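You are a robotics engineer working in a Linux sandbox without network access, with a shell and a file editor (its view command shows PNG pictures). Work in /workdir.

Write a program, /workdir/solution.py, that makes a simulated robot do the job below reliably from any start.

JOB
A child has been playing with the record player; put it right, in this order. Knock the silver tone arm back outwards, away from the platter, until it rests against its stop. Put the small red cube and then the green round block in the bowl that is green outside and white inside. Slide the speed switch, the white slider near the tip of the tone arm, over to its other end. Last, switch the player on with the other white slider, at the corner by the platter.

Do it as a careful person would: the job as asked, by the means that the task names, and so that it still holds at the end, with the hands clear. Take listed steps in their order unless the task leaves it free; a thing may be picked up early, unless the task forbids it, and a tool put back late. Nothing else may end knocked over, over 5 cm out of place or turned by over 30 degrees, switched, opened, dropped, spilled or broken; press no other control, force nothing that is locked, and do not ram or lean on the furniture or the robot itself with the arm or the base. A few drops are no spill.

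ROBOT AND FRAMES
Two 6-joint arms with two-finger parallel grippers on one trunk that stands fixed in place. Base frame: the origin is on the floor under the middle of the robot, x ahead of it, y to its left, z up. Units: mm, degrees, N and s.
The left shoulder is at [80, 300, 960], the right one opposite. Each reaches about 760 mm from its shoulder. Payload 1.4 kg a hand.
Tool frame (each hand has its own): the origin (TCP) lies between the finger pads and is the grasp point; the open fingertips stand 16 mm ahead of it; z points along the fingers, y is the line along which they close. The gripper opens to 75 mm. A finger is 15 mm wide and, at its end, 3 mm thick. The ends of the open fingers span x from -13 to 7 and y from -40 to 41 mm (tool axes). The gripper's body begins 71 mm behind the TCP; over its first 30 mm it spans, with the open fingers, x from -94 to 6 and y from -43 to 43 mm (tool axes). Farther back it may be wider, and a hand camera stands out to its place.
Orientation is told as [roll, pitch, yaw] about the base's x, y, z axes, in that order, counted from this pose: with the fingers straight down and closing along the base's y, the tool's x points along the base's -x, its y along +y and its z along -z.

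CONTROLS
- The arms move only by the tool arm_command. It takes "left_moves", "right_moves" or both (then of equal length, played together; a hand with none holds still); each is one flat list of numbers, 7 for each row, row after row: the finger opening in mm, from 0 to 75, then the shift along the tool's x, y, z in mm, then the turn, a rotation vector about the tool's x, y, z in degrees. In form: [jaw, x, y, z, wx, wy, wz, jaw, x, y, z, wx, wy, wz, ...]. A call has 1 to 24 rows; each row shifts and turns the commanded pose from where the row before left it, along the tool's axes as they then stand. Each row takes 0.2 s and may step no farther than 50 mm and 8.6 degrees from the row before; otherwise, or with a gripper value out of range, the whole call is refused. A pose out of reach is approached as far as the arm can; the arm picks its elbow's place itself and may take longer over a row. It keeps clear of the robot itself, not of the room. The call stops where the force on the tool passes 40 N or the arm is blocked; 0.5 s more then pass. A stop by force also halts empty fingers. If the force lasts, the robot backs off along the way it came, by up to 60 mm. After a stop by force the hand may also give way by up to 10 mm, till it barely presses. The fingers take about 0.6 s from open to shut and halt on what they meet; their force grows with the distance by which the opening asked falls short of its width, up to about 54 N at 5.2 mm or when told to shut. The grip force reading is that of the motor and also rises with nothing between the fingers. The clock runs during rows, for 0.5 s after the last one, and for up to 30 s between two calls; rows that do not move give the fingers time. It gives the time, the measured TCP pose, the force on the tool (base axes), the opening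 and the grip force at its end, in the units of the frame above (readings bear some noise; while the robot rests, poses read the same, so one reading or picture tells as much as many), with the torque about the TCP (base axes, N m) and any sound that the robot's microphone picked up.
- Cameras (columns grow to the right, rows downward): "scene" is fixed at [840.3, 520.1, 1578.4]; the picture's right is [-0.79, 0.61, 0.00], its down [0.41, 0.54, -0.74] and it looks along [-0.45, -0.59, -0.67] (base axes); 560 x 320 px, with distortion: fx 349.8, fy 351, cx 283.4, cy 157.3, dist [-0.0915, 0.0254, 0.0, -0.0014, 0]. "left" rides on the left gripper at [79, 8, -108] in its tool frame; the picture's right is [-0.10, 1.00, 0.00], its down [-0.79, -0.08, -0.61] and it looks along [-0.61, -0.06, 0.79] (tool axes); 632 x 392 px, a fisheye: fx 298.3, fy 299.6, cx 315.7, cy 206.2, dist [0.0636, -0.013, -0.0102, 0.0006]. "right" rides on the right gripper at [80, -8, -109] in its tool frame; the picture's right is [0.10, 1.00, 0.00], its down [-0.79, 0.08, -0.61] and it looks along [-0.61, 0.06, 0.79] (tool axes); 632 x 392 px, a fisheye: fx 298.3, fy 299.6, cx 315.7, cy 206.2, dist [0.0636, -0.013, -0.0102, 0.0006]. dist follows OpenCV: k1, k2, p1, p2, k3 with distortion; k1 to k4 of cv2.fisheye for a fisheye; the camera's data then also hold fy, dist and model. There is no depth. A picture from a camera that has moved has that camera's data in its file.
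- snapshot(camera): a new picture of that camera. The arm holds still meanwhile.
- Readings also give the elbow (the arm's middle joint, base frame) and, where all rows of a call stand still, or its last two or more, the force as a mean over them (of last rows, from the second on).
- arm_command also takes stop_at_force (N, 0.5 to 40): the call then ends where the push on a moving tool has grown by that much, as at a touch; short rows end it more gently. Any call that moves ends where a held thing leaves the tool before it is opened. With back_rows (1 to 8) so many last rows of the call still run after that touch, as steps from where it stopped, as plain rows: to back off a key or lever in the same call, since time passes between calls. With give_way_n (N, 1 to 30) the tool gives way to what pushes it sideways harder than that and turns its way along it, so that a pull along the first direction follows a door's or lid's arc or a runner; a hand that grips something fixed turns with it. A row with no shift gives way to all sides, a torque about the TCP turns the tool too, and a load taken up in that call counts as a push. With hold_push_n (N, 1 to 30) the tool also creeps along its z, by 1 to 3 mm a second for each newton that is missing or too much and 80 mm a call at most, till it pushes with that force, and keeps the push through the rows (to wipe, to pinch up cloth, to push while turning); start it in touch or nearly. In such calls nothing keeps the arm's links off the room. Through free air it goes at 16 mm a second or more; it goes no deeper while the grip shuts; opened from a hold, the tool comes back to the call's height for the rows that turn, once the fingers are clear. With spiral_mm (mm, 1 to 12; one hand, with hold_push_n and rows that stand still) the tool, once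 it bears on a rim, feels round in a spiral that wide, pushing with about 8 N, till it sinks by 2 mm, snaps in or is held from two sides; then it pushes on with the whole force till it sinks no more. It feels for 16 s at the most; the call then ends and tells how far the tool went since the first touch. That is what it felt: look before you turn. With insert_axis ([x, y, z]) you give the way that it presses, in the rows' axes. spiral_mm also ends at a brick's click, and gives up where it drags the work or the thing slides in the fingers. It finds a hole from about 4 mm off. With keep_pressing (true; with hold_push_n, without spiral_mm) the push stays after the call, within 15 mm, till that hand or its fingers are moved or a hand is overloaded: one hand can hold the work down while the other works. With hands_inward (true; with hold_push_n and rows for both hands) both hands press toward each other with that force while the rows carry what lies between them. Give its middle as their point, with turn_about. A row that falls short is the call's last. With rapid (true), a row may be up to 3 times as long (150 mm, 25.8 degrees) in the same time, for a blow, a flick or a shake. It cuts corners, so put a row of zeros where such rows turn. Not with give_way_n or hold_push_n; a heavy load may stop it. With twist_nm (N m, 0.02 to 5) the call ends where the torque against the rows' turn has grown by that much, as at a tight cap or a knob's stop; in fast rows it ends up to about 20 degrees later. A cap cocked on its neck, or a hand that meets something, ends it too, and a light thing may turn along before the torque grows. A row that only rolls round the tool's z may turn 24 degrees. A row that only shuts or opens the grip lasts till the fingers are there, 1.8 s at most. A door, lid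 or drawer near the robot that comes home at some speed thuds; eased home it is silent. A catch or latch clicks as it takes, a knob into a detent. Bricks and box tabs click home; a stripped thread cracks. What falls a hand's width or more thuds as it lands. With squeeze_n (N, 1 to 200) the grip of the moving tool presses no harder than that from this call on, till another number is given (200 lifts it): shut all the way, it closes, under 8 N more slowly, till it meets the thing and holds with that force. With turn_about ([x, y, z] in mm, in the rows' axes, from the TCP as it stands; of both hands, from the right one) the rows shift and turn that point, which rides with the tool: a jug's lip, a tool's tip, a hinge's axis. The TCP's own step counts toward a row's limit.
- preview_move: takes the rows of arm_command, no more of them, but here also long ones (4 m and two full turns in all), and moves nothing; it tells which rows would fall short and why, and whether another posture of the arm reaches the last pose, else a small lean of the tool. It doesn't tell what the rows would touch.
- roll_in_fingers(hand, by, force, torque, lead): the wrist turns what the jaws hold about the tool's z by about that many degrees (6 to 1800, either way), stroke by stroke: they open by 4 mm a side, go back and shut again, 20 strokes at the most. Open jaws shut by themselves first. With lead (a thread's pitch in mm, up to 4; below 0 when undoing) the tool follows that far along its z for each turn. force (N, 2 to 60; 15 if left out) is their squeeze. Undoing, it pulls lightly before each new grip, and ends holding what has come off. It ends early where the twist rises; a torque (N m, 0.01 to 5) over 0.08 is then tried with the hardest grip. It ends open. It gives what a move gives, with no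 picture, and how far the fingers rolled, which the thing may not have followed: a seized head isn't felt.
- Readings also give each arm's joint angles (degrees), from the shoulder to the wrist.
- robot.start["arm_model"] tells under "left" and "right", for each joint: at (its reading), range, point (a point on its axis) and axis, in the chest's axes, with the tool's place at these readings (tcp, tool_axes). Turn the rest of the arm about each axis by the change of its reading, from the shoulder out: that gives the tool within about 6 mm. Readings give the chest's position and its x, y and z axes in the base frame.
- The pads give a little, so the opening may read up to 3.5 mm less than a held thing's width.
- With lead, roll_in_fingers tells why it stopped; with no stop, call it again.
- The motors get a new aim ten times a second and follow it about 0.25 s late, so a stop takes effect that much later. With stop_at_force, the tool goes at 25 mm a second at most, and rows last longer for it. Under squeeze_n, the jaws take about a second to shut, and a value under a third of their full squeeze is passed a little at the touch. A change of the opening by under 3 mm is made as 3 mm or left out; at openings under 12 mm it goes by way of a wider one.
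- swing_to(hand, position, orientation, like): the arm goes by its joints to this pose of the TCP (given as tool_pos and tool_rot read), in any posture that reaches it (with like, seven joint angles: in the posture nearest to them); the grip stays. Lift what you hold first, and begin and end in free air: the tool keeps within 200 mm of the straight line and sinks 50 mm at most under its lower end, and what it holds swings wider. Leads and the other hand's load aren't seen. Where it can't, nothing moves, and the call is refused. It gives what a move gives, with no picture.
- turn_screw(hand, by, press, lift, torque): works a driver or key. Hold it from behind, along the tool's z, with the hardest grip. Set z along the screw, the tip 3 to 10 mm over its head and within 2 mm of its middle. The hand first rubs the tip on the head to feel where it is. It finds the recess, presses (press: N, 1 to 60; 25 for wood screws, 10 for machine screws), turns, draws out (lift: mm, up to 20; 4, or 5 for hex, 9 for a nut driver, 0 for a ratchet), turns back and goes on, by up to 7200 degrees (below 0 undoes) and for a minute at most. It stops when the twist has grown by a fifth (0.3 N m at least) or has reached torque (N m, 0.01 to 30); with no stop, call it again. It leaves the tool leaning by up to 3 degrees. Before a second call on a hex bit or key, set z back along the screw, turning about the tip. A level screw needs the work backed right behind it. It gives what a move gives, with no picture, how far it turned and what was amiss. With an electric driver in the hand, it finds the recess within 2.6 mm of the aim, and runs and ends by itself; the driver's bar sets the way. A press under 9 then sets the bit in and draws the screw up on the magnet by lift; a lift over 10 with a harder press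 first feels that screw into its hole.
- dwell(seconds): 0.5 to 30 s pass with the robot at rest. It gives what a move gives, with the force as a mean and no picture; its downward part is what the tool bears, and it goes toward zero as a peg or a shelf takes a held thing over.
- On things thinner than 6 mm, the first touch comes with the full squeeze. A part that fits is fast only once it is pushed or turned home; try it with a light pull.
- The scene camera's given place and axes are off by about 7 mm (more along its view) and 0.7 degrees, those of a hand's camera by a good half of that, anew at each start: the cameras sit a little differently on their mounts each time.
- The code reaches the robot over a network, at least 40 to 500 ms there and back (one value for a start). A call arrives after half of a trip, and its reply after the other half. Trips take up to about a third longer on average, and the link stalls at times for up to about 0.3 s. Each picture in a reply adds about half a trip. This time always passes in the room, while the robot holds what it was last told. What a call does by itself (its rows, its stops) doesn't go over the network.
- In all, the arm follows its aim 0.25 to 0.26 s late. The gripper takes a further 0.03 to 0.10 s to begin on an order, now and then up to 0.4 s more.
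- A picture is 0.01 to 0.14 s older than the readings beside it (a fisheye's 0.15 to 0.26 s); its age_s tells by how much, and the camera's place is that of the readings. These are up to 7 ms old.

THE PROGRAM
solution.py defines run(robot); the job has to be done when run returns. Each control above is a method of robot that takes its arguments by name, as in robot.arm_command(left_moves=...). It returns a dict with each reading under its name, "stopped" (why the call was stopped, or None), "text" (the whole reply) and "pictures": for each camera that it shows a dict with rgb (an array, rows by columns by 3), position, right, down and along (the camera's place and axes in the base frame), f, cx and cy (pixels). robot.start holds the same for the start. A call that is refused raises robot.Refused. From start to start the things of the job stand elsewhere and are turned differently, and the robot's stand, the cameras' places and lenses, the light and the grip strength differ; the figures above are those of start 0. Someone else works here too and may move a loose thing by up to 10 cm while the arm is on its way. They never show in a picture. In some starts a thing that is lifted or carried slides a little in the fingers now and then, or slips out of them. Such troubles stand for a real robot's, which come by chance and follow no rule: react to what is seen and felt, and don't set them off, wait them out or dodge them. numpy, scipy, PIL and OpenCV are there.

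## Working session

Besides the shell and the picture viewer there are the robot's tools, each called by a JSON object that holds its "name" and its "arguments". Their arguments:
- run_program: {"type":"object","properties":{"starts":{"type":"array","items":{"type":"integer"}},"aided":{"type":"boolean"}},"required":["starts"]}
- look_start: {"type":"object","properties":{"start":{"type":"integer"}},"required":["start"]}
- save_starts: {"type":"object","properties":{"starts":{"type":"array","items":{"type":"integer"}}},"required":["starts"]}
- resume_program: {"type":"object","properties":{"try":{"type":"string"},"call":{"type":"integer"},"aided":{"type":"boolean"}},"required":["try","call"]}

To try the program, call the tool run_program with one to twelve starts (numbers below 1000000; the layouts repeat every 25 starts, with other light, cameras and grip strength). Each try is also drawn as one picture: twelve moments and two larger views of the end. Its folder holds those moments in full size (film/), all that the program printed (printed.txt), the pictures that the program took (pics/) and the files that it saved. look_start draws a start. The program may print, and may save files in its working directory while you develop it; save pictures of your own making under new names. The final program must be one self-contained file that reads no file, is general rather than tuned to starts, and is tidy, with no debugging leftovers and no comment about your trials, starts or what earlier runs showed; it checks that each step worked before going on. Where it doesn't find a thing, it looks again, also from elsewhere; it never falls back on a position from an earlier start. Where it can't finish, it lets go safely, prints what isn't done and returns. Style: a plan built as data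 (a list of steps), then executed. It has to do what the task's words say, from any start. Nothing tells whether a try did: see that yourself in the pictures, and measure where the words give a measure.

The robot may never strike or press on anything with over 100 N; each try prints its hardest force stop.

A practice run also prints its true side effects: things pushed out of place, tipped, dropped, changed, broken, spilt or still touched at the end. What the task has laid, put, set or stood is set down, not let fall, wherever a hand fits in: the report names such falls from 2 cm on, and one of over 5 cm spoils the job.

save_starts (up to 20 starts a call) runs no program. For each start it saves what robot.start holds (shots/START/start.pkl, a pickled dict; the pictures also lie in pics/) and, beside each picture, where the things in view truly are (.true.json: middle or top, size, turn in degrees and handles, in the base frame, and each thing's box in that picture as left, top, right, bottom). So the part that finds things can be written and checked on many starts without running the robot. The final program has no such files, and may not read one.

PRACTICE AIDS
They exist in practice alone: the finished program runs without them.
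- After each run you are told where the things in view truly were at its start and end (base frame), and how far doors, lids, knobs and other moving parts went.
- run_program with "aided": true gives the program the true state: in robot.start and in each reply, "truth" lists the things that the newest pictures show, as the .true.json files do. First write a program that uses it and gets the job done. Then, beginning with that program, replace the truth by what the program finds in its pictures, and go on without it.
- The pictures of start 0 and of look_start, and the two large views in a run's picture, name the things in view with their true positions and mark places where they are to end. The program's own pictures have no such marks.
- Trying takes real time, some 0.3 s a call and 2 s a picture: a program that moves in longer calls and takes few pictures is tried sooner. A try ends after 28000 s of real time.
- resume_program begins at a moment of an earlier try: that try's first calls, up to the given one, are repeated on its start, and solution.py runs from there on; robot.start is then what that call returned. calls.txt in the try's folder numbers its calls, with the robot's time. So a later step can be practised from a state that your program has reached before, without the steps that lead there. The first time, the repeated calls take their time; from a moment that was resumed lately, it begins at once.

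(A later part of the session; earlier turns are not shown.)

```bash
cd /workdir; mkdir -p src; cat > src/base0.py <<'E'
import numpy as np, cv2, pickle
from scipy.spatial.transform import Rotation as Rot
from scipy.optimize import least_squares
np.set_printoptions(precision=1,suppress=True,linewidth=200)
DOWN=np.diag([-1.,1,-1])
def rz(a): return Rot.from_euler('z',a,degrees=True).as_matrix()
def ry(a): return Rot.from_euler('y',a,degrees=True).as_matrix()
def rv(R): return Rot.from_matrix(R).as_rotvec(degrees=True)
def vr(v): return Rot.from_rotvec(v,degrees=True).as_matrix()
def att(head,tilt,roll=0): return rz(head)@ry(-tilt)@DOWN@rz(roll)
LOG=[]
class Arm:
    def __init__(s,robot,side):
        s.robot=robot;s.side=side;s.read(robot.start);s.cp=s.p.copy();s.cR=s.R.copy();s.jaw=75
        s.base=np.array([60,300 if side=='left' else -300,960.])
    def read(s,r):
        s.r=r;s.p=np.array(r[s.side+'_tool_pos']);s.R=Rot.from_euler('xyz',r[s.side+'_tool_rot'],degrees=True).as_matrix()@DOWN
        s.F=np.array(r[s.side+'_wrist_force']);s.q=np.array(r[s.side+'_joint angles']);s.w=r[s.side+'_grip_width']
    def head(s,p): d=np.array(p)-s.base; return np.degrees(np.arctan2(d[1],d[0]))
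    def go(s,p,R=None,jaw=None,step=35,still=0,**kw):
        p=np.array(p,float);R=s.cR if R is None else R
        if jaw is not None:s.jaw=jaw
        w=rv(s.cR.T@R);n=max(1,int(np.ceil(max(np.linalg.norm(p-s.cp)/step,np.linalg.norm(w)/7))))
        rows=[];Rc=s.cR
        for i in range(n):
            rows.append([s.jaw,*(Rc.T@(p-s.cp)/n),*(w/n)]);Rc=Rc@vr(w/n)
        rows+=[[s.jaw,0,0,0,0,0,0]]*still
        for i in range(0,len(rows),24):
            r=s.robot.arm_command(**{s.side+'_moves':[float(x) for x in np.ravel(rows[i:i+24])]},**kw)
            s.read(r)
        s.cp=p;s.cR=R
        print(s.side,'t',r['clock'],'cmd',p,'err',s.p-p,'rot',rv(s.R@R.T),'F',s.F,'w',s.w,'q',s.q,'stop',r['stopped'],list(r['pictures']))
        return r
    def snap(s,cam=None):
        r=s.robot.snapshot(camera=cam or s.side)
        LOG.append(dict(side=s.side,p=s.p,R=s.R,q=s.q,w=s.w,cp=s.cp,cR=s.cR,reply=r))
        return r
def save(): pickle.dump(LOG,open('log.pkl','wb'))
def frame(robot):
    t=robot.start['truth']
    if isinstance(t,dict): t=t['things']
    T={x['name']:x for x in t}
    a=np.array(T['record player power switch']['centre']);b=np.array(T['record player speed switch']['centre'])
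    v=(a-b)/np.linalg.norm(a-b);u=np.array([v[1],-v[0],0]);R=np.array([u,v,[0,0,1]]).T
    o=a+140*u-140*v-[0,0,4]
    return T,(lambda *p:o+R@np.array(p,float)),R
E
cat > src/e1.py <<'E'
def run(robot):
    print(str(robot.start['truth'])[:300])
    T,W,RP=frame(robot)
    for side in ('left','right'):
        a=Arm(robot,side)
        r=a.go(a.cp+[0,0,170]); print(r['text'])
        a.go(a.cp); a.go(a.cp)
        c=W(0,0,0);h=a.head(c)
        if side=='left':
            a.go(W(-170,70,200),att(h,10)); r=a.snap(); print(r['text'],list(r))
            a.go(W(-140,140,80),att(h,20),jaw=0); a.snap()
            a.go(W(-140,140,40),att(h,20),jaw=0); a.snap(); a.snap('scene')
            a.go(W(-140,140,140),att(h,20),jaw=40); a.snap()
            a.go(W(-60,30,130),att(h,45),jaw=75); a.snap(); a.snap('scene')
            a.go([396,300,1060],att(0,0))
        else:
            a.go(W(-170,-150,200),att(h,10)); a.snap()
            a.go(W(-140,-146,80),att(h,25),jaw=0); a.snap()
            a.go(W(-140,-146,40),att(h,25),jaw=0); a.snap(); a.snap('scene')
            a.go(W(-140,-146,100),att(h,25),jaw=75)
            b=np.array(T['cereal bowl']['centre'])
            a.go(b+[-50,0,140],att(0,10)); a.snap()
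            a.go(b+[0,0,70],att(0,10)); a.snap()
            a.go([396,-300,1060],att(0,0))
    save()
E
cat src/base0.py src/e1.py > solution.py
```

```text
(no output)
```

{"name": "run_program", "arguments": {"starts": [0], "aided": true}}

```text
start 0: the program ran to its end; ended at 34 s after 32 calls; force stops 0; side effects: none; picture: runs/003_start0/film.png
truly, at the start (base frame, mm): record player tone arm middle [728.0, -109.0, 902.0], turned to 22.0 degrees (shut 0.0, open 47.0); cube block middle [683.0, 102.0, 903.0], turned 116.0 degrees; cereal bowl middle [552.0, -293.0, 837.0], turned -48.0 degrees; round block middle [703.0, 163.0, 918.0], turned 171.0 degrees; record player speed switch middle [551.0, -68.0, 877.0], slid to 16.0 (shut 0.0, open 16.0); record player power switch middle [576.0, 217.0, 877.0], slid to 0.0 (shut 0.0, open 16.0); cassette recorder record button middle [554.0, -444.0, 861.0], slid to -0.0 (shut 0.0, open 3.0); cassette recorder rewind button middle [552.0, -474.0, 861.0], slid to -0.0 (shut 0.0, open 3.0); cassette recorder play button middle [549.0, -504.0, 861.0], slid to -0.0 (shut 0.0, open 3.0); cassette recorder stop button middle [547.0, -533.0, 861.0], slid to -0.0 (shut 0.0, open 3.0); cassette recorder eject button middle [544.0, -563.0, 861.0], slid to -0.0 (shut 0.0, open 3.0); cassette recorder middle [654.0, -513.0, 831.0], turned -95.0 degrees; sideboard tape top drawer middle [636.0, -408.0, 665.0], slid to 0.0 (shut 0.0, open 350.0); cassette recorder lid middle [668.0, -514.0, 862.0], turned to 0.4 degrees (shut 0.0, open 95.0); record player platter middle [703.0, 65.0, 881.0], turned to -0.0 degrees (shut 0.0, open 360.0); vinyl record middle [781.0, -313.0, 804.0], turned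 -65.0 degrees
truly, at the end (base frame, mm): record player tone arm middle [728.0, -109.0, 902.0], turned to 22.0 degrees (shut 0.0, open 47.0); cube block middle [683.0, 102.0, 903.0], turned 116.0 degrees; cereal bowl middle [552.0, -293.0, 837.0], turned -48.0 degrees; round block middle [703.0, 163.0, 918.0], turned 171.0 degrees; record player speed switch middle [551.0, -68.0, 877.0], slid to 16.0 (shut 0.0, open 16.0); record player power switch middle [576.0, 217.0, 877.0], slid to 0.0 (shut 0.0, open 16.0); cassette recorder record button middle [554.0, -444.0, 861.0], slid to -0.0 (shut 0.0, open 3.0); cassette recorder rewind button middle [552.0, -474.0, 861.0], slid to -0.0 (shut 0.0, open 3.0); cassette recorder play button middle [549.0, -504.0, 861.0], slid to -0.0 (shut 0.0, open 3.0); cassette recorder stop button middle [547.0, -533.0, 861.0], slid to -0.0 (shut 0.0, open 3.0); cassette recorder eject button middle [544.0, -563.0, 861.0], slid to -0.0 (shut 0.0, open 3.0); cassette middle [499.0, -675.0, 808.0], turned -89.0 degrees
truly, parts that move: record player tone arm turns from 0 (shut) to 47 (open) degrees: 22 at the start, 22 to 22 on the way, 22 at the end; record player speed switch slides from 0 (shut) to 16 (open) mm: 16 at the start, 16 to 16 on the way, 16 at the end; record player power switch slides from 0 (shut) to 16 (open) mm: 0 at the start, 0 to 0 on the way, 0 at the end; cassette recorder record button slides from 0 (shut) to 3 (open) mm: -0 at the start, -0 to -0 on the way, -0 at the end; cassette recorder rewind button slides from 0 (shut) to 3 (open) mm: -0 at the start, -0 to -0 on the way, -0 at the end; cassette recorder play button slides from 0 (shut) to 3 (open) mm: -0 at the start, -0 to -0 on the way, -0 at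 the end; cassette recorder stop button slides from 0 (shut) to 3 (open) mm: -0 at the start, -0 to -0 on the way, -0 at the end; cassette recorder eject button slides from 0 (shut) to 3 (open) mm: -0 at the start, -0 to -0 on the way, -0 at the end
3  0.8 -2.7] w 74.9 q [ 0.5 24.9  0.  67.  87.8 89.7 -0.1] stop None []
clock: 18.2
left_tool_pos: [243.0, 376.9, 1014.3]
left_tool_rot: [1.5, 5.8, 17.4]
left_wrist_force: [1.1, 0.8, -0.5]
left_ft_torque: [-0.04, -0.03, 0.06]
left_grip_width: 74.9
left_finger_force: 0.0
left_joint angles: [-20.6, -1.1, 0.0, 99.1, 87.7, 91.8, -3.2]
left_elbow: [74.0, 305.2, 1223.9]
right_tool_pos: [395.5, -296.2, 1010.9]
right_tool_rot: [0.3, -0.4, 0.6]
right_wrist_force: [-4.3, 0.8, -2.7]
right_ft_torque: [-0.03, -0.03, 0.01]
right_grip_width: 74.9
right_finger_force: 0.1
right_joint angles: [0.5, 24.9, 0.0, 67.0, 87.8, 89.7, -0.1]
right_elbow: [190.9, -298.8, 1199.1]
right hand out of reach, approached as far as the arm can: row 4 (row 4: joint 4 at its end (1 is at the shoulder); short by 11.0 mm and 0.0 degrees)
right joints allow a turn about the tool's z of: [120.0, -120.0]
chest position: [-0.2, -0.0, 960.0]
chest axes: [[1.0, 0.0, 0.0], [0.0, 1.0, 0.0], [0.0, 0.0, 1.0]]
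right t 19.2 cmd [ 397.3 -297.2 1053.9] err [ -1.8   1.1 -43. ] rot [ 0.  -0.3  0.1] F [-3.2  0.4 -2.1] w 74.9 q [ 0.5 24.9  0.  67.  87.7 89.7 -0.1] stop None []
right t 20.2 cmd [ 397.3 -297.2 1053.9] err [ -1.8   1.1 -43. ] rot [ 0.  -0.3  0.1] F [-3.2  0.  -1.6] w 74.9 q [ 0.5 24.9  0.  67.  87.7 89.7 -0.1] stop None []
right t 21.4 cmd [ 520.8  -69.3 1073. ] err [-110.6 -199.7  -61.4] rot [ -1.8   7.6 -25.4] F [-1.4 -1.  -0.6] w 74.9 q [ 4.7 27.2  0.  63.1 87.4 89.6  0.7] stop None []
right t 23.5 cmd [551.  -67.9 953. ] err [-128.1 -213.3  -69.4] rot [ -2.    8.7 -25.3] F [3.7 1.9 0.7] w 0.0 q [  2.7  17.9   0.  105.5  40.5  89.   -1.3] stop None []
right t 25.1 cmd [551.  -67.9 913. ] err [-132.7 -213.7  -61.6] rot [ -1.6   7.3 -25.3] F [0.3 0.6 3. ] w 0.0 q [  2.7  18.6   0.  112.7  31.1  89.   -1.2] stop None []
right t 27.3 cmd [551.  -67.9 973. ] err [-129.6 -212.9  -71.7] rot [ -2.    8.6 -25.3] F [-0.3  0.6 -3.4] w 74.9 q [  2.7  16.3   0.  103.3  44.1  89.   -1.2] stop None []
right t 29.4 cmd [ 502. -293.  977.] err [-217.7 -166.7  -46.1] rot [ -1.5   8.  -25.3] F [-1.4  2.6  0.3] w 74.9 q [-32.6   8.4   0.  106.4  62.2  92.8  -7.5] stop None []
right t 31.3 cmd [ 552. -293.  907.] err [-232.9 -189.5  -51.4] rot [ -1.5   8.1 -25.3] F [-5.7  3.9 -0.8] w 74.9 q [-32.6  22.2   0.  106.7  48.2  92.8  -7.6] stop None []
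right t 34.0 cmd [ 396. -300. 1060.] err [-189.4 -125.7  -48.5] rot [ -1.4   7.7 -25.1] F [ 2.5  0.2 -1.2] w 74.9 q [-34.9  -2.    0.  101.   87.5  94.2  -9.5] stop None []
```

```bash
cd /workdir; ls -R runs/003_start0 | head -60; head -70 runs/003_start0/printed.txt; head -20 runs/003_start0/calls.txt | cut -c1-300
```

```text
runs/003_start0:
calls.txt
film
film.png
log.pkl
pics
printed.txt
solution.py

runs/003_start0/film:
00_0s.png
01_7s.png
02_7s.png
03_9s.png
04_14s.png
05_19s.png
06_19s.png
07_25s.png
08_26s.png
09_31s.png
10_31s.png
11_34s.png

runs/003_start0/pics:
000_left.json
000_left.png
000_right.json
000_right.png
000_scene.json
000_scene.png
005_left.json
005_left.png
008_left.json
008_left.png
010_left.json
010_left.png
011_scene.json
011_scene.png
013_left.json
013_left.png
015_left.json
015_left.png
016_scene.json
016_scene.png
023_right.json
023_right.png
025_right.json
025_right.png
028_right.json
028_right.png
029_scene.json
029_scene.png
032_right.json
032_right.png
035_right.json
035_right.png
[{'name': 'record player tone arm', 'centre': [728.0, -109.0, 902.0], 'handles': [[615.0, -51.0, 902.0]], 'moves': 'turns', 'axis': [0.0, 0.0, -1.0], 'pivot': [796.0, -143.0, 893.0], 'now': 22.0, 'shut_open': [0.0, 47.0]}, {'name': 'cube block', 'centre': [683.0, 102.0, 903.0], 'size': [30.0, 30.0, 
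left t 1.5 cmd [ 396.1  300.7 1055.2] err [ -2.9   0.3 -46.9] rot [-0.   0.4 -0. ] F [-3.8  0.3 -2.8] w 74.9 q [-0.4 24.9  0.  67.6 87.8 89.6 -0.2] stop None []
clock: 1.5
left_tool_pos: [393.2, 301.0, 1008.3]
left_tool_rot: [-0.4, 0.4, 0.1]
left_wrist_force: [-3.8, 0.3, -2.8]
left_ft_torque: [-0.02, 0.0, -0.04]
left_grip_width: 74.9
left_finger_force: 0.2
left_joint angles: [-0.4, 24.9, 0.0, 67.6, 87.8, 89.6, -0.2]
left_elbow: [191.0, 301.1, 1199.0]
left hand out of reach, approached as far as the arm can: row 4 (row 4: joint 4 at its end (1 is at the shoulder); short by 10.0 mm and 0.0 degrees)
right_tool_pos: [397.3, -296.9, 883.9]
right_tool_rot: [0.3, -0.1, 0.6]
right_wrist_force: [1.1, 0.3, 0.3]
right_ft_torque: [0.0, 0.03, 0.03]
right_grip_width: 74.9
right_finger_force: 0.2
right_joint angles: [0.4, 26.8, 0.0, 93.4, 59.7, 89.7, -0.2]
right_elbow: [198.9, -299.2, 1196.0]
left joints allow a turn about the tool's z of: [120.0, -120.0]
chest position: [-0.2, -0.0, 960.0]
chest axes: [[1.0, 0.0, 0.0], [0.0, 1.0, 0.0], [0.0, 0.0, 1.0]]
left t 2.5 cmd [ 396.1  300.7 1055.2] err [ -2.8   0.4 -46.9] rot [-0.   0.3  0. ] F [-3.3  0.2 -2.9] w 74.9 q [-0.4 24.9  0.  67.6 87.8 89.6 -0.2] stop None []
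left t 3.5 cmd [ 396.1  300.7 1055.2] err [ -2.8   0.4 -46.9] rot [-0.   0.3  0. ] F [-3.2 -0.4 -2.3] w 74.9 q [-0.4 24.9  0.  67.6 87.8 89.6 -0.2] stop None []
left t 4.5 cmd [ 540.   149.9 1073. ] err [-139.9  143.7  -60.9] rot [ 1.1  8.8 19. ] F [-3.2  0.8 -1.8] w 74.9 q [ 0.9 25.3  0.  66.  87.6 89.5 -0.1] stop None []
taken ['stopped', 'text', 'taken', 'truth', 'pictures']
left t 6.8 cmd [576. 217. 953.] err [-177.2  148.4  -66.7] rot [ 1.5  9.5 19.1] F [6.3 0.5 0.1] w 0.0 q [-10.7  18.9   0.  103.1  47.9  87.6 -11.3] stop None []
left t 8.5 cmd [576. 217. 913.] err [-182.2  148.2  -59.7] rot [ 1.5  8.2 19.1] F [-2.7 -0.8  2.5] w 0.0 q [-10.8  19.5   0.  110.4  38.6  87.6 -11.4] stop None []
left t 10.8 cmd [ 576.  217. 1013.] err [-171.   149.   -71.7] rot [ 1.4  9.9 18.6] F [-1.4 -0.7 -2.9] w 39.9 q [-10.6  18.1   0.   91.5  60.7  87.5 -11.7] stop None []
left t 12.8 cmd [ 646.1  100.4 1003. ] err [-135.   179.4  -74.8] rot [ 1.1  8.2 18.8] F [ 3.1 -0.7  3.1] w 74.9 q [  2.6  17.4   0.  101.2  24.6  90.6   1.4] stop None []
left t 16.6 cmd [ 396.  300. 1060.] err [-153.    76.9  -45.7] rot [ 0.6  6.  17.3] F [ 2.7 -0.4 -0.8] w 74.9 q [-20.6  -1.1   0.   99.1  87.7  91.8  -3.2] stop None []
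right t 18.2 cmd [ 397.3 -297.2 1053.9] err [ -1.8   1.  -43. ] rot [ 0.  -0.3  0.1] F [-4.3  0.8 -2.7] w 74.9 q [ 0.5 24.9  0.  67.  87.8 89.7 -0.1] stop None []
clock: 18.2
left_tool_pos: [243.0, 376.9, 1014.3]
left_tool_rot: [1.5, 5.8, 17.4]
left_wrist_force: [1.1, 0.8, -0.5]
left_ft_torque: [-0.04, -0.03, 0.06]
left_grip_width: 74.9
left_finger_force: 0.0
left_joint angles: [-20.6, -1.1, 0.0, 99.1, 87.7, 91.8, -3.2]
left_elbow: [74.0, 305.2, 1223.9]
right_tool_pos: [395.5, -296.2, 1010.9]
right_tool_rot: [0.3, -0.4, 0.6]
right_wrist_force: [-4.3, 0.8, -2.7]
right_ft_torque: [-0.03, -0.03, 0.01]
right_grip_width: 74.9
right_finger_force: 0.1
right_joint angles: [0.5, 24.9, 0.0, 67.0, 87.8, 89.7, -0.1]
right_elbow: [190.9, -298.8, 1199.1]
right hand out of reach, approached as far as the arm can: row 4 (row 4: joint 4 at its end (1 is at the shoulder); short by 11.0 mm and 0.0 degrees)
right joints allow a turn about the tool's z of: [120.0, -120.0]
chest position: [-0.2, -0.0, 960.0]
chest axes: [[1.0, 0.0, 0.0], [0.0, 1.0, 0.0], [0.0, 0.0, 1.0]]
right t 19.2 cmd [ 397.3 -297.2 1053.9] err [ -1.8   1.1 -43. ] rot [ 0.  -0.3  0.1] F [-3.2  0.4 -2.1] w 74.9 q [ 0.5 24.9  0.  67.  87.7 89.7 -0.1] stop None []
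right t 20.2 cmd [ 397.3 -297.2 1053.9] err [ -1.8   1.1 -43. ] rot [ 0.  -0.3  0.1] F [-3.2  0.  -1.6] w 74.9 q [ 0.5 24.9  0.  67.  87.7 89.7 -0.1] stop None []
right t 21.4 cmd [ 520.8  -69.3 1073. ] err [-110.6 -199.7  -61.4] rot [ -1.8   7.6 -25.4] F [-1.4 -1.  -0.6] w 74.9 q [ 4.7 27.2  0.  63.1 87.4 89.6  0.7] stop None []
right t 23.5 cmd [551.  -67.9 953. ] err [-128.1 -213.3  -69.4] rot [ -2.    8.7 -25.3] F [3.7 1.9 0.7] w 0.0 q [  2.7  17.9   0.  105.5  40.5  89.   -1.3] stop None []
right t 25.1 cmd [551.  -67.9 913. ] err [-132.7 -213.7  -61.6] rot [ -1.6   7.3 -25.3] F [0.3 0.6 3. ] w 0.0 q [  2.7  18.6   0.  112.7  31.1  89.   -1.2] stop None []
right t 27.3 cmd [551.  -67.9 973. ] err [-129.6 -212.9  -71.7] rot [ -2.    8.6 -25.3] F [-0.3  0.6 -3.4] w 74.9 q [  2.7  16.3   0.  103.3  44.1  89.   -1.2] stop None []
right t 29.4 cmd [ 502. -293.  977.] err [-217.7 -166.7  -46.1] rot [ -1.5   8.  -25.3] F [-1.4  2.6  0.3] w 74.9 q [-32.6   8.4   0.  106.4  62.2  92.8  -7.5] stop None []
right t 31.3 cmd [ 552. -293.  907.] err [-232.9 -189.5  -51.4] rot [ -1.5   8.1 -25.3] F [-5.7  3.9 -0.8] w 74.9 q [-32.6  22.2   0.  106.7  48.2  92.8  -7.6] stop None []
right t 34.0 cmd [ 396. -300. 1060.] err [-189.4 -125.7  -48.5] rot [ -1.4   7.7 -25.1] F [ 2.5  0.2 -1.2] w 74.9 q [-34.9  -2.    0.  101.   87.5  94.2  -9.5] stop None []
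1 1.5 s arm_command
2 2.5 s arm_command
3 3.5 s arm_command
4 4.5 s arm_command
5 4.8 s snapshot
6 6.8 s arm_command
7 7.1 s snapshot
8 8.5 s arm_command
9 8.8 s snapshot
10 9.2 s snapshot
11 10.8 s arm_command
12 11.1 s snapshot
13 12.8 s arm_command
14 13.1 s snapshot
15 13.6 s snapshot
16 16.6 s arm_command
17 18.2 s arm_command
18 19.2 s arm_command
19 20.2 s arm_command
20 21.4 s arm_command
```

```bash
cd /workdir; cat >> src/base0.py <<'E'
def ik(side,p,R):
    base=np.array([60,300 if side=='left' else -300,960.])
    w=np.array(p)-166.2*R[:,2]-44.2*R[:,0]-base
    az=np.arctan2(w[1],w[0]);e=np.array([np.cos(az),np.sin(az),0]);n=np.array([-e[1],e[0],0])
    z=R[:,2];d=z-(z@n)*n;d/=np.linalg.norm(d)
    j=w-74.1*d;r=j@e-20;h=j[2];D=np.hypot(r,h)
    if D>516.2: return None,D
    L1,L2=264.,252.3
    bend=np.degrees(np.arccos((D*D-L1*L1-L2*L2)/(2*L1*L2)))
    q2=np.degrees(np.arctan2(r,h)-np.arccos((D*D+L1*L1-L2*L2)/(2*L1*D)))
    q3=bend+13.8;q4=np.degrees(np.arctan2(d@e,d[2]))%360-q2-q3
    ax=np.cross(n,d)
    return np.array([np.degrees(az),q2,q3,q4,np.degrees(np.arcsin(z@n)),np.degrees(np.arctan2(np.cross(ax,R[:,0])@z,ax@R[:,0]))]),D
E
cat > src/e1.py <<'E'
def run(robot):
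    T,W,RP=frame(robot)
    for side in ('left','right'):
        a=Arm(robot,side)
        def G(p,t,**k):
            R=att(a.head(p),t);q,D=ik(side,p,R);print('   ik',q,D)
            if q is not None and q[3]<86: a.go(p,R,**k)
            else: print('SKIP')
        a.go(a.cp+[0,0,90])
        for i in range(6): a.go(a.cp+[0,1.5,0])
        for i in range(6): a.go(a.cp+[0,0,-1.5])
        home=np.array([420,a.base[1],1040.])
        G(home,25)
        if side=='left':
            G(W(-230,90,190),22); r=a.snap()
            G(W(-140,140,80),25,jaw=0); a.snap()
            G(W(-140,140,40),25,jaw=0); a.snap(); a.snap('scene')
            G(W(-140,140,140),30,jaw=40); a.snap()
            G(W(-80,30,130),45,jaw=75); a.snap(); a.snap('scene')
            G(W(-80,45,50),45,jaw=75); a.snap(); a.snap('scene')
            G(W(-120,45,130),45,jaw=75)
        else:
            G(W(-230,-170,190),22); a.snap()
            G(W(-140,-146,80),28,jaw=0); a.snap()
            G(W(-140,-146,40),28,jaw=0); a.snap(); a.snap('scene')
            G(W(-140,-146,100),28,jaw=75)
            b=np.array(T['cereal bowl']['centre'])
            G(b+[-50,0,140],10); a.snap()
            G(b+[0,0,70],10); a.snap()
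            G(b+[0,0,140],15)
        G(home,25)
    save()
E
cat src/base0.py src/e1.py > solution.py; python3 -c "
exec(open('src/base0.py').read())
print(ik('left',[243.0, 376.9, 1014.3],Rot.from_euler('xyz',[1.5,5.8,17.4],degrees=True).as_matrix()@DOWN))
for z in (840,890,910,940,980,1020,1060,1100):
  o=[]
  for t in (0,10,20,30,40,45,50,55,60,70):
    ok=[r for r in range(200,800,2) if (lambda q:q[0] is not None and q[1]<510 and abs(q[0][3])<85)(ik('left',[60+r,300,z],att(0,t)))]
    o.append((t,ok[0],ok[-1]) if ok else None)
  print(z,o)
"
```

```text
(array([20.6, -1.1, 99.2, 87.6,  1.8,  3.2]), np.float64(379.51290979872294))
840 [(0, 200, 470), (10, 200, 512), (20, 200, 556), (30, 200, 598), (40, 200, 642), (45, 200, 662), (50, 200, 680), (55, 200, 698), (60, 200, 714), (70, 200, 740)]
890 [(0, 200, 452), (10, 200, 496), (20, 200, 540), (30, 200, 586), (40, 200, 630), (45, 200, 650), (50, 200, 670), (55, 200, 690), (60, 200, 708), (70, 200, 736)]
910 [(0, 200, 440), (10, 200, 488), (20, 200, 532), (30, 200, 578), (40, 200, 624), (45, 200, 644), (50, 200, 666), (55, 200, 686), (60, 200, 704), (70, 200, 734)]
940 [(0, 200, 416), (10, 200, 476), (20, 200, 520), (30, 200, 566), (40, 200, 612), (45, 200, 634), (50, 200, 656), (55, 200, 676), (60, 200, 696), (70, 200, 730)]
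980 [(0, 200, 368), (10, 200, 446), (20, 200, 498), (30, 200, 546), (40, 200, 594), (45, 200, 618), (50, 200, 640), (55, 200, 662), (60, 200, 682), (70, 200, 720)]
1020 [(0, 200, 258), (10, 200, 398), (20, 200, 472), (30, 200, 520), (40, 200, 570), (45, 200, 596), (50, 200, 620), (55, 200, 644), (60, 200, 666), (70, 200, 706)]
1060 [None, (10, 236, 278), (20, 200, 428), (30, 200, 490), (40, 200, 542), (45, 200, 570), (50, 200, 596), (55, 200, 620), (60, 200, 644), (70, 200, 688)]
1100 [None, None, (20, 234, 330), (30, 200, 452), (40, 200, 508), (45, 200, 536), (50, 200, 564), (55, 200, 592), (60, 200, 618), (70, 200, 666)]<string>:55: RuntimeWarning: invalid value encountered in arccos
<string>:56: RuntimeWarning: invalid value encountered in arccos
```

{"name": "run_program", "arguments": {"starts": [0], "aided": true}}

```text
start 0: the program ran to its end; ended at 62 s after 57 calls; force stops 0; side effects: none; picture: runs/004_start0/film.png
truly, at the start (base frame, mm): record player tone arm middle [728.0, -109.0, 902.0], turned to 22.0 degrees (shut 0.0, open 47.0); cube block middle [683.0, 102.0, 903.0], turned 116.0 degrees; cereal bowl middle [552.0, -293.0, 837.0], turned -48.0 degrees; round block middle [703.0, 163.0, 918.0], turned 171.0 degrees; record player speed switch middle [551.0, -68.0, 877.0], slid to 16.0 (shut 0.0, open 16.0); record player power switch middle [576.0, 217.0, 877.0], slid to 0.0 (shut 0.0, open 16.0); cassette recorder record button middle [554.0, -444.0, 861.0], slid to -0.0 (shut 0.0, open 3.0); cassette recorder rewind button middle [552.0, -474.0, 861.0], slid to -0.0 (shut 0.0, open 3.0); cassette recorder play button middle [549.0, -504.0, 861.0], slid to -0.0 (shut 0.0, open 3.0); cassette recorder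 stop button middle [547.0, -533.0, 861.0], slid to -0.0 (shut 0.0, open 3.0); cassette recorder eject button middle [544.0, -563.0, 861.0], slid to -0.0 (shut 0.0, open 3.0); cassette recorder middle [654.0, -513.0, 831.0], turned -95.0 degrees; sideboard tape top drawer middle [636.0, -408.0, 665.0], slid to 0.0 (shut 0.0, open 350.0); cassette recorder lid middle [668.0, -514.0, 862.0], turned to 0.4 degrees (shut 0.0, open 95.0); record player platter middle [703.0, 65.0, 881.0], turned to -0.0 degrees (shut 0.0, open 360.0); vinyl record middle [781.0, -313.0, 804.0], turned -65.0 degrees
truly, at the end (base frame, mm): record player tone arm middle [728.0, -109.0, 902.0], turned to 22.0 degrees (shut 0.0, open 47.0); cube block middle [683.0, 102.0, 903.0], turned 116.0 degrees; cereal bowl middle [552.0, -293.0, 837.0], turned -48.0 degrees; round block middle [703.0, 163.0, 918.0], turned 171.0 degrees; record player speed switch middle [551.0, -68.0, 877.0], slid to 16.0 (shut 0.0, open 16.0); record player power switch middle [576.0, 217.0, 877.0], slid to 0.0 (shut 0.0, open 16.0); cassette recorder record button middle [554.0, -444.0, 861.0], slid to -0.0 (shut 0.0, open 3.0); cassette recorder rewind button middle [552.0, -474.0, 861.0], slid to -0.0 (shut 0.0, open 3.0); cassette recorder play button middle [549.0, -504.0, 861.0], slid to -0.0 (shut 0.0, open 3.0); cassette recorder stop button middle [547.0, -533.0, 861.0], slid to -0.0 (shut 0.0, open 3.0); cassette recorder eject button middle [544.0, -563.0, 861.0], slid to -0.0 (shut 0.0, open 3.0); cassette recorder lid middle [668.0, -514.0, 862.0], turned to 0.4 degrees (shut 0.0, open 95.0); cassette recorder middle [654.0, -513.0, 831.0], turned -95.0 degrees; record player platter middle [703.0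, 65.0, 881.0], turned to 0.0 degrees (shut 0.0, open 360.0); vinyl record middle [781.0, -313.0, 804.0], turned -65.0 degrees; record player middle [700.0, 26.0, 848.0], turned -95.0 degrees
truly, parts that move: record player tone arm turns from 0 (shut) to 47 (open) degrees: 22 at the start, 22 to 22 on the way, 22 at the end; record player speed switch slides from 0 (shut) to 16 (open) mm: 16 at the start, 16 to 16 on the way, 16 at the end; record player power switch slides from 0 (shut) to 16 (open) mm: 0 at the start, 0 to 0 on the way, 0 at the end; cassette recorder record button slides from 0 (shut) to 3 (open) mm: -0 at the start, -0 to -0 on the way, -0 at the end; cassette recorder rewind button slides from 0 (shut) to 3 (open) mm: -0 at the start, -0 to -0 on the way, -0 at the end; cassette recorder play button slides from 0 (shut) to 3 (open) mm: -0 at the start, -0 to -0 on the way, -0 at the end; cassette recorder stop button slides from 0 (shut) to 3 (open) mm: -0 at the start, -0 to -0 on the way, -0 at the end; cassette recorder eject button slides from 0 (shut) to 3 (open) mm: -0 at the start, -0 to -0 on the way, -0 at the end
rr [ 0.8 -2.  -1.9] rot [-0.   0.5  0. ] F [ 4.4 -0.3  2. ] w 74.9 q [ 1.4 25.1  0.  76.1 79.2 89.6  0.8] stop None []
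right t 42.4 cmd [ 397.3 -288.2  970.9] err [ 0.4 -1.4 -2.1] rot [-0.   0.6  0. ] F [ 4.  -0.7  2. ] w 74.9 q [ 1.4 25.1  0.  76.5 78.9 89.6  0.9] stop None []
right t 43.4 cmd [ 397.3 -288.2  969.4] err [ 1.1 -0.7 -1.2] rot [-0.   0.4  0. ] F [ 3.6 -1.8  2.1] w 74.9 q [ 1.5 25.1  0.  76.6 78.6 89.6  1. ] stop None []
right t 44.5 cmd [ 397.3 -288.2  967.9] err [ 1.3 -0.9 -1. ] rot [ 0.1  0.4 -0. ] F [ 3.4 -0.3  1.5] w 74.9 q [ 1.5 25.1  0.  76.8 78.4 89.6  1. ] stop None []
right t 45.5 cmd [ 397.3 -288.2  966.4] err [ 0.8 -0.4 -1.1] rot [-0.   0.6  0. ] F [ 3.9 -0.3  1.4] w 74.9 q [ 1.6 25.1  0.  77.3 78.1 89.6  1.1] stop None []
right t 46.5 cmd [ 397.3 -288.2  964.9] err [ 1.  -0.9 -1.6] rot [-0.   0.5  0. ] F [7.2 0.5 2.8] w 74.9 q [ 1.5 25.1  0.  77.7 77.6 89.6  1.1] stop None []
   ik [ 0.   7.  84.3 63.7  0.   0. ] 421.56219060621595
right t 48.1 cmd [ 420. -300. 1040.] err [ 0.3  3.6 -1.5] rot [0.2 0.4 0.3] F [-2.6  0.1 -2.1] w 74.9 q [ 0.5  7.4  0.  84.2 63.9 89.9  0.3] stop None []
   ik [28.4 44.6 21.5 91.9  0.  -0. ] 515.1493880112835
SKIP
   ik [25.3 50.5 40.  61.5 -0.   0. ] 502.91348273849883
right t 51.4 cmd [551.  -67.9 953. ] err [ 1.8 -3.1  3.3] rot [ 0.2 -0.6 -0.4] F [-13.1  -5.2  -4.4] w 0.0 q [24.9 49.8  0.  40.7 60.9 90.1  0.1] stop None []
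   ik [25.3 48.3 53.1 50.6 -0.   0. ] 486.2593291125996
right t 53.2 cmd [551.  -67.9 913. ] err [ 1.3 -1.8 -4.9] rot [-0.3  0.4 -0.3] F [10.   4.3  2.2] w 0.0 q [25.1 49.   0.  52.7 50.7 90.1  0.1] stop None []
   ik [25.3 54.3 28.2 69.5 -0.   0. ] 512.2098096539462
right t 55.4 cmd [551.  -67.9 973. ] err [ 1.5 -1.1  6.4] rot [ 0.4 -0.8 -0.3] F [-10.2  -6.   -4.2] w 74.9 q [25.1 53.6  0.  28.3 69.3 90.1  0.1] stop None []
   ik [ 0.9 43.4 44.5 82.2  0.  -0. ] 497.9404191627791
right t 57.6 cmd [ 502. -293.  977.] err [-0.2  2.4 -1.4] rot [0.1 0.2 0. ] F [-4.4  0.3 -2.3] w 74.9 q [ 1.1 43.5  0.  44.5 82.2 89.9  0.2] stop None []
   ik [ 0.8 60.  30.2 79.8 -0.   0. ] 511.0181144009205
right t 59.6 cmd [ 552. -293.  907.] err [0.5 2.9 1. ] rot [ 0.1 -0.3  0.3] F [-12.9  -0.2  -3.1] w 74.9 q [ 1.1 59.5  0.  30.9 79.3 89.9  0. ] stop None []
   ik None 522.1956320942048
SKIP
   ik [ 0.   7.  84.3 63.7  0.   0. ] 421.56219060621595
right t 62.1 cmd [ 420. -300. 1040.] err [ 3.   2.2 -0.4] rot [-0.1  0.1  0.3] F [7.  0.7 4.2] w 74.9 q [ 0.4  7.7  0.  83.7 63.7 90.1  0. ] stop None []
```

```bash
cd /workdir; head -36 runs/004_start0/printed.txt; cat > tmp/mont.py <<'E'
import sys,cv2,numpy as np,os
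out=sys.argv[1];cols=int(sys.argv[2]);fs=sys.argv[3:]
ims=[]
for f in fs:
    im=cv2.imread(f);im=cv2.resize(im,(632,392),interpolation=cv2.INTER_CUBIC)
    cv2.putText(im,f.split('/')[1][:14]+' '+os.path.basename(f)[:-4],(5,20),0,0.6,(0,255,255),2);ims.append(im)
while len(ims)%cols: ims.append(np.zeros_like(ims[0]))
cv2.imwrite(out,np.vstack([np.hstack(ims[i:i+cols]) for i in range(0,len(ims),cols)]))
E
python3 tmp/mont.py tmp/a.png 3 $(ls runs/004_start0/pics/*.png | grep -v 000_)
```

```text
left t 1.3 cmd [396.1 300.7 975.2] err [-2.6  0.5 -6.2] rot [-0.   1.   0.1] F [ 0.   0.3 -1.9] w 74.9 q [-0.4 24.5  0.  77.3 79.2 89.6 -0.2] stop None []
left t 2.3 cmd [396.1 302.2 975.2] err [-1.1  0.  -3.8] rot [-0.   0.7  0.1] F [-1.7 -0.5 -2. ] w 74.9 q [-0.5 24.6  0.  76.7 79.5 89.6 -0.3] stop None []
left t 3.3 cmd [396.1 303.7 975.2] err [-1.1 -1.4 -3.8] rot [-0.   0.7  0.1] F [-0.6 -0.2 -0.7] w 74.9 q [-0.5 24.5  0.  76.7 79.4 89.6 -0.4] stop None []
left t 4.3 cmd [396.1 305.2 975.2] err [-1.5 -1.3 -3.3] rot [-0.   0.7  0. ] F [-1.5 -0.3 -1.5] w 74.9 q [-0.8 24.5  0.  76.6 79.6 89.6 -0.6] stop None []
left t 5.4 cmd [396.1 306.7 975.2] err [-1.4 -1.1 -3.4] rot [-0.   0.7  0. ] F [ 1.2 -0.8 -0.1] w 74.9 q [-1.  24.5  0.  76.6 79.5 89.6 -0.9] stop None []
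left t 6.4 cmd [396.1 308.2 975.2] err [-1.6 -1.  -3.5] rot [-0.   0.7  0. ] F [-0.7 -0.6 -1.2] w 74.9 q [-1.3 24.5  0.  76.6 79.5 89.6 -1.2] stop None []
left t 7.5 cmd [396.1 309.7 975.2] err [-1.5 -1.2 -3.4] rot [-0.   0.7  0. ] F [ 0.1 -0.7 -0.5] w 74.9 q [-1.5 24.5  0.  76.6 79.5 89.6 -1.4] stop None []
left t 8.5 cmd [396.1 309.7 973.7] err [-1.2 -1.2 -2.1] rot [-0.   0.6 -0. ] F [-2.7 -0.1 -1.3] w 74.9 q [-1.5 24.6  0.  76.6 79.4 89.6 -1.4] stop None []
left t 9.5 cmd [396.1 309.7 972.2] err [ 0.6 -1.2 -0.9] rot [-0.   0.2 -0. ] F [ 4.2 -0.4  2.2] w 74.9 q [-1.5 24.5  0.  76.7 79.1 89.6 -1.4] stop None []
left t 10.6 cmd [396.1 309.7 970.7] err [ 0.1 -1.4 -1.2] rot [-0.   0.3  0. ] F [3.4 0.2 1.7] w 74.9 q [-1.4 24.5  0.  77.1 78.7 89.6 -1.4] stop None []
left t 11.6 cmd [396.1 309.7 969.2] err [ 0.4 -1.5 -0.4] rot [-0.   0.3 -0.1] F [ 7.4 -0.2  3.2] w 74.9 q [-1.4 24.5  0.  77.2 78.5 89.6 -1.4] stop None []
left t 12.6 cmd [396.1 309.7 967.7] err [ 0.5 -1.  -0.7] rot [-0.   0.2 -0. ] F [ 2.7 -0.3  2.1] w 74.9 q [-1.5 24.5  0.  77.7 78.1 89.6 -1.4] stop None []
left t 13.6 cmd [396.1 309.7 966.2] err [ 0.6 -1.  -0.2] rot [-0.   0.2 -0. ] F [ 3.9 -0.7  0.9] w 74.9 q [-1.5 24.5  0.  77.9 77.8 89.6 -1.4] stop None []
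   ik [ 0.   7.  84.3 63.7  0.   0. ] 421.56219060621595
left t 15.2 cmd [ 420.  300. 1040.] err [ 2.7 -0.1 -2.2] rot [ 0.1  0.5 -0.2] F [ 0.4 -0.1 -0.6] w 74.9 q [ 0.1  7.9  0.  83.7 63.9 90.  -0.1] stop None []
   ik [-16.5  35.5  38.   84.5   0.   -0. ] 504.86302417274305
left t 17.1 cmd [ 482.   175.1 1063. ] err [0.3 1.5 3.2] rot [-0.1 -0.2  0.2] F [-8.2  2.7 -6.2] w 74.9 q [16.3 35.8  0.  36.7 85.3 90.  -0.1] stop None []
   ik [-9.1 47.3 45.  62.7 -0.   0. ] 497.2481559570486
left t 19.4 cmd [576. 217. 953.] err [-5.3 -0.3  2.2] rot [ 0.1  0.6 -0.5] F [-10.7   1.4  -4.4] w 0.0 q [ 9.2 46.4  0.  46.  63.2 89.9 -0.3] stop None []
   ik [-9.1 45.7 57.  52.3 -0.   0. ] 480.10258230005144
left t 21.1 cmd [576. 217. 913.] err [-0.2 -1.2 -0.2] rot [ 0.   0.2 -0.5] F [ 6.4 -1.5  1.3] w 0.0 q [ 9.3 46.   0.  56.4 52.8 89.9 -0.3] stop None []
   ik [-9.1 45.5 35.4 69.1 -0.   0. ] 507.1937220921402
left t 23.5 cmd [ 576.  217. 1013.] err [-0.1 -2.1 -0.4] rot [-0.1 -0.1 -0.3] F [ 8.  -2.1  2.9] w 39.9 q [ 9.3 45.3  0.  35.9 68.7 89.9  0. ] stop None []
   ik [-19.3  48.9  38.7  47.4  -0.    0. ] 504.13699811245783
left t 25.6 cmd [ 626.2  102.2 1003. ] err [-2.8  1.4  3.4] rot [-0.2  0.2  0.3] F [-11.3   3.9  -3.7] w 74.9 q [19.2 48.1  0.  39.3 47.8 89.9  0.3] stop None []
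   ik [-17.9  44.9  64.1  26.   -0.    0. ] 467.3317831571782
left t 28.0 cmd [627.5 117.1 923. ] err [-1.4 -1.6 -9.3] rot [ 0.1  0.7 -0.2] F [12.6 -4.6  1.2] w 74.9 q [18.  45.6  0.  64.6 25.5 89.9  0.1] stop None []
   ik [-18.8  34.   64.1  37.   -0.    0. ] 467.4578754881822
left t 30.3 cmd [ 587.6  120.6 1003. ] err [  0.6   3.  -10.7] rot [0.2 1.1 0.3] F [ 3.2 -1.3 -1.3] w 74.9 q [18.4 34.7  0.  64.9 36.5 89.8  0. ] stop None []
   ik [ 0.   7.  84.3 63.7  0.   0. ] 421.56219060621595
left t 32.8 cmd [ 420.  300. 1040.] err [ 2.7  0.4 -1.3] rot [ 0.1 -0.2 -0.1] F [ 2.6 -0.5  0.9] w 74.9 q [ 0.   7.3  0.  84.4 63.1 90.  -0.1] stop None []
right t 34.2 cmd [ 397.3 -297.2  973.9] err [-0.3  1.2 -3.2] rot [-0.   0.8  0.2] F [ 2.5 -0.3 -0.7] w 74.9 q [ 0.5 25.1  0.  76.  79.5 89.7 -0.2] stop None []
right t 35.2 cmd [ 397.3 -295.7  973.9] err [ 0.  -0.2 -3.2] rot [-0.   0.7  0.2] F [ 1.  -0.3 -0.5] w 74.9 q [ 0.5 25.1  0.  76.  79.5 89.7 -0.1] stop None []
right t 36.2 cmd [ 397.3 -294.2  973.9] err [ 0.  -1.2 -3. ] rot [-0.   0.7  0.1] F [-0.1 -1.8 -1.1] w 74.9 q [ 0.6 25.1  0.  76.  79.5 89.7  0. ] stop None []
right t 37.2 cmd [ 397.3 -292.7  973.9] err [-0.1 -1.5 -3.1] rot [-0.   0.7  0.1] F [-1.3 -0.4 -2.7] w 74.9 q [ 0.8 25.1  0.  76.  79.5 89.7  0.3] stop None []
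right t 38.3 cmd [ 397.3 -291.2  973.9] err [-0.1 -1.4 -3.1] rot [-0.   0.7  0.1] F [-0.9 -1.  -1.3] w 74.9 q [ 1.  25.1  0.  76.  79.5 89.7  0.5] stop None []
```

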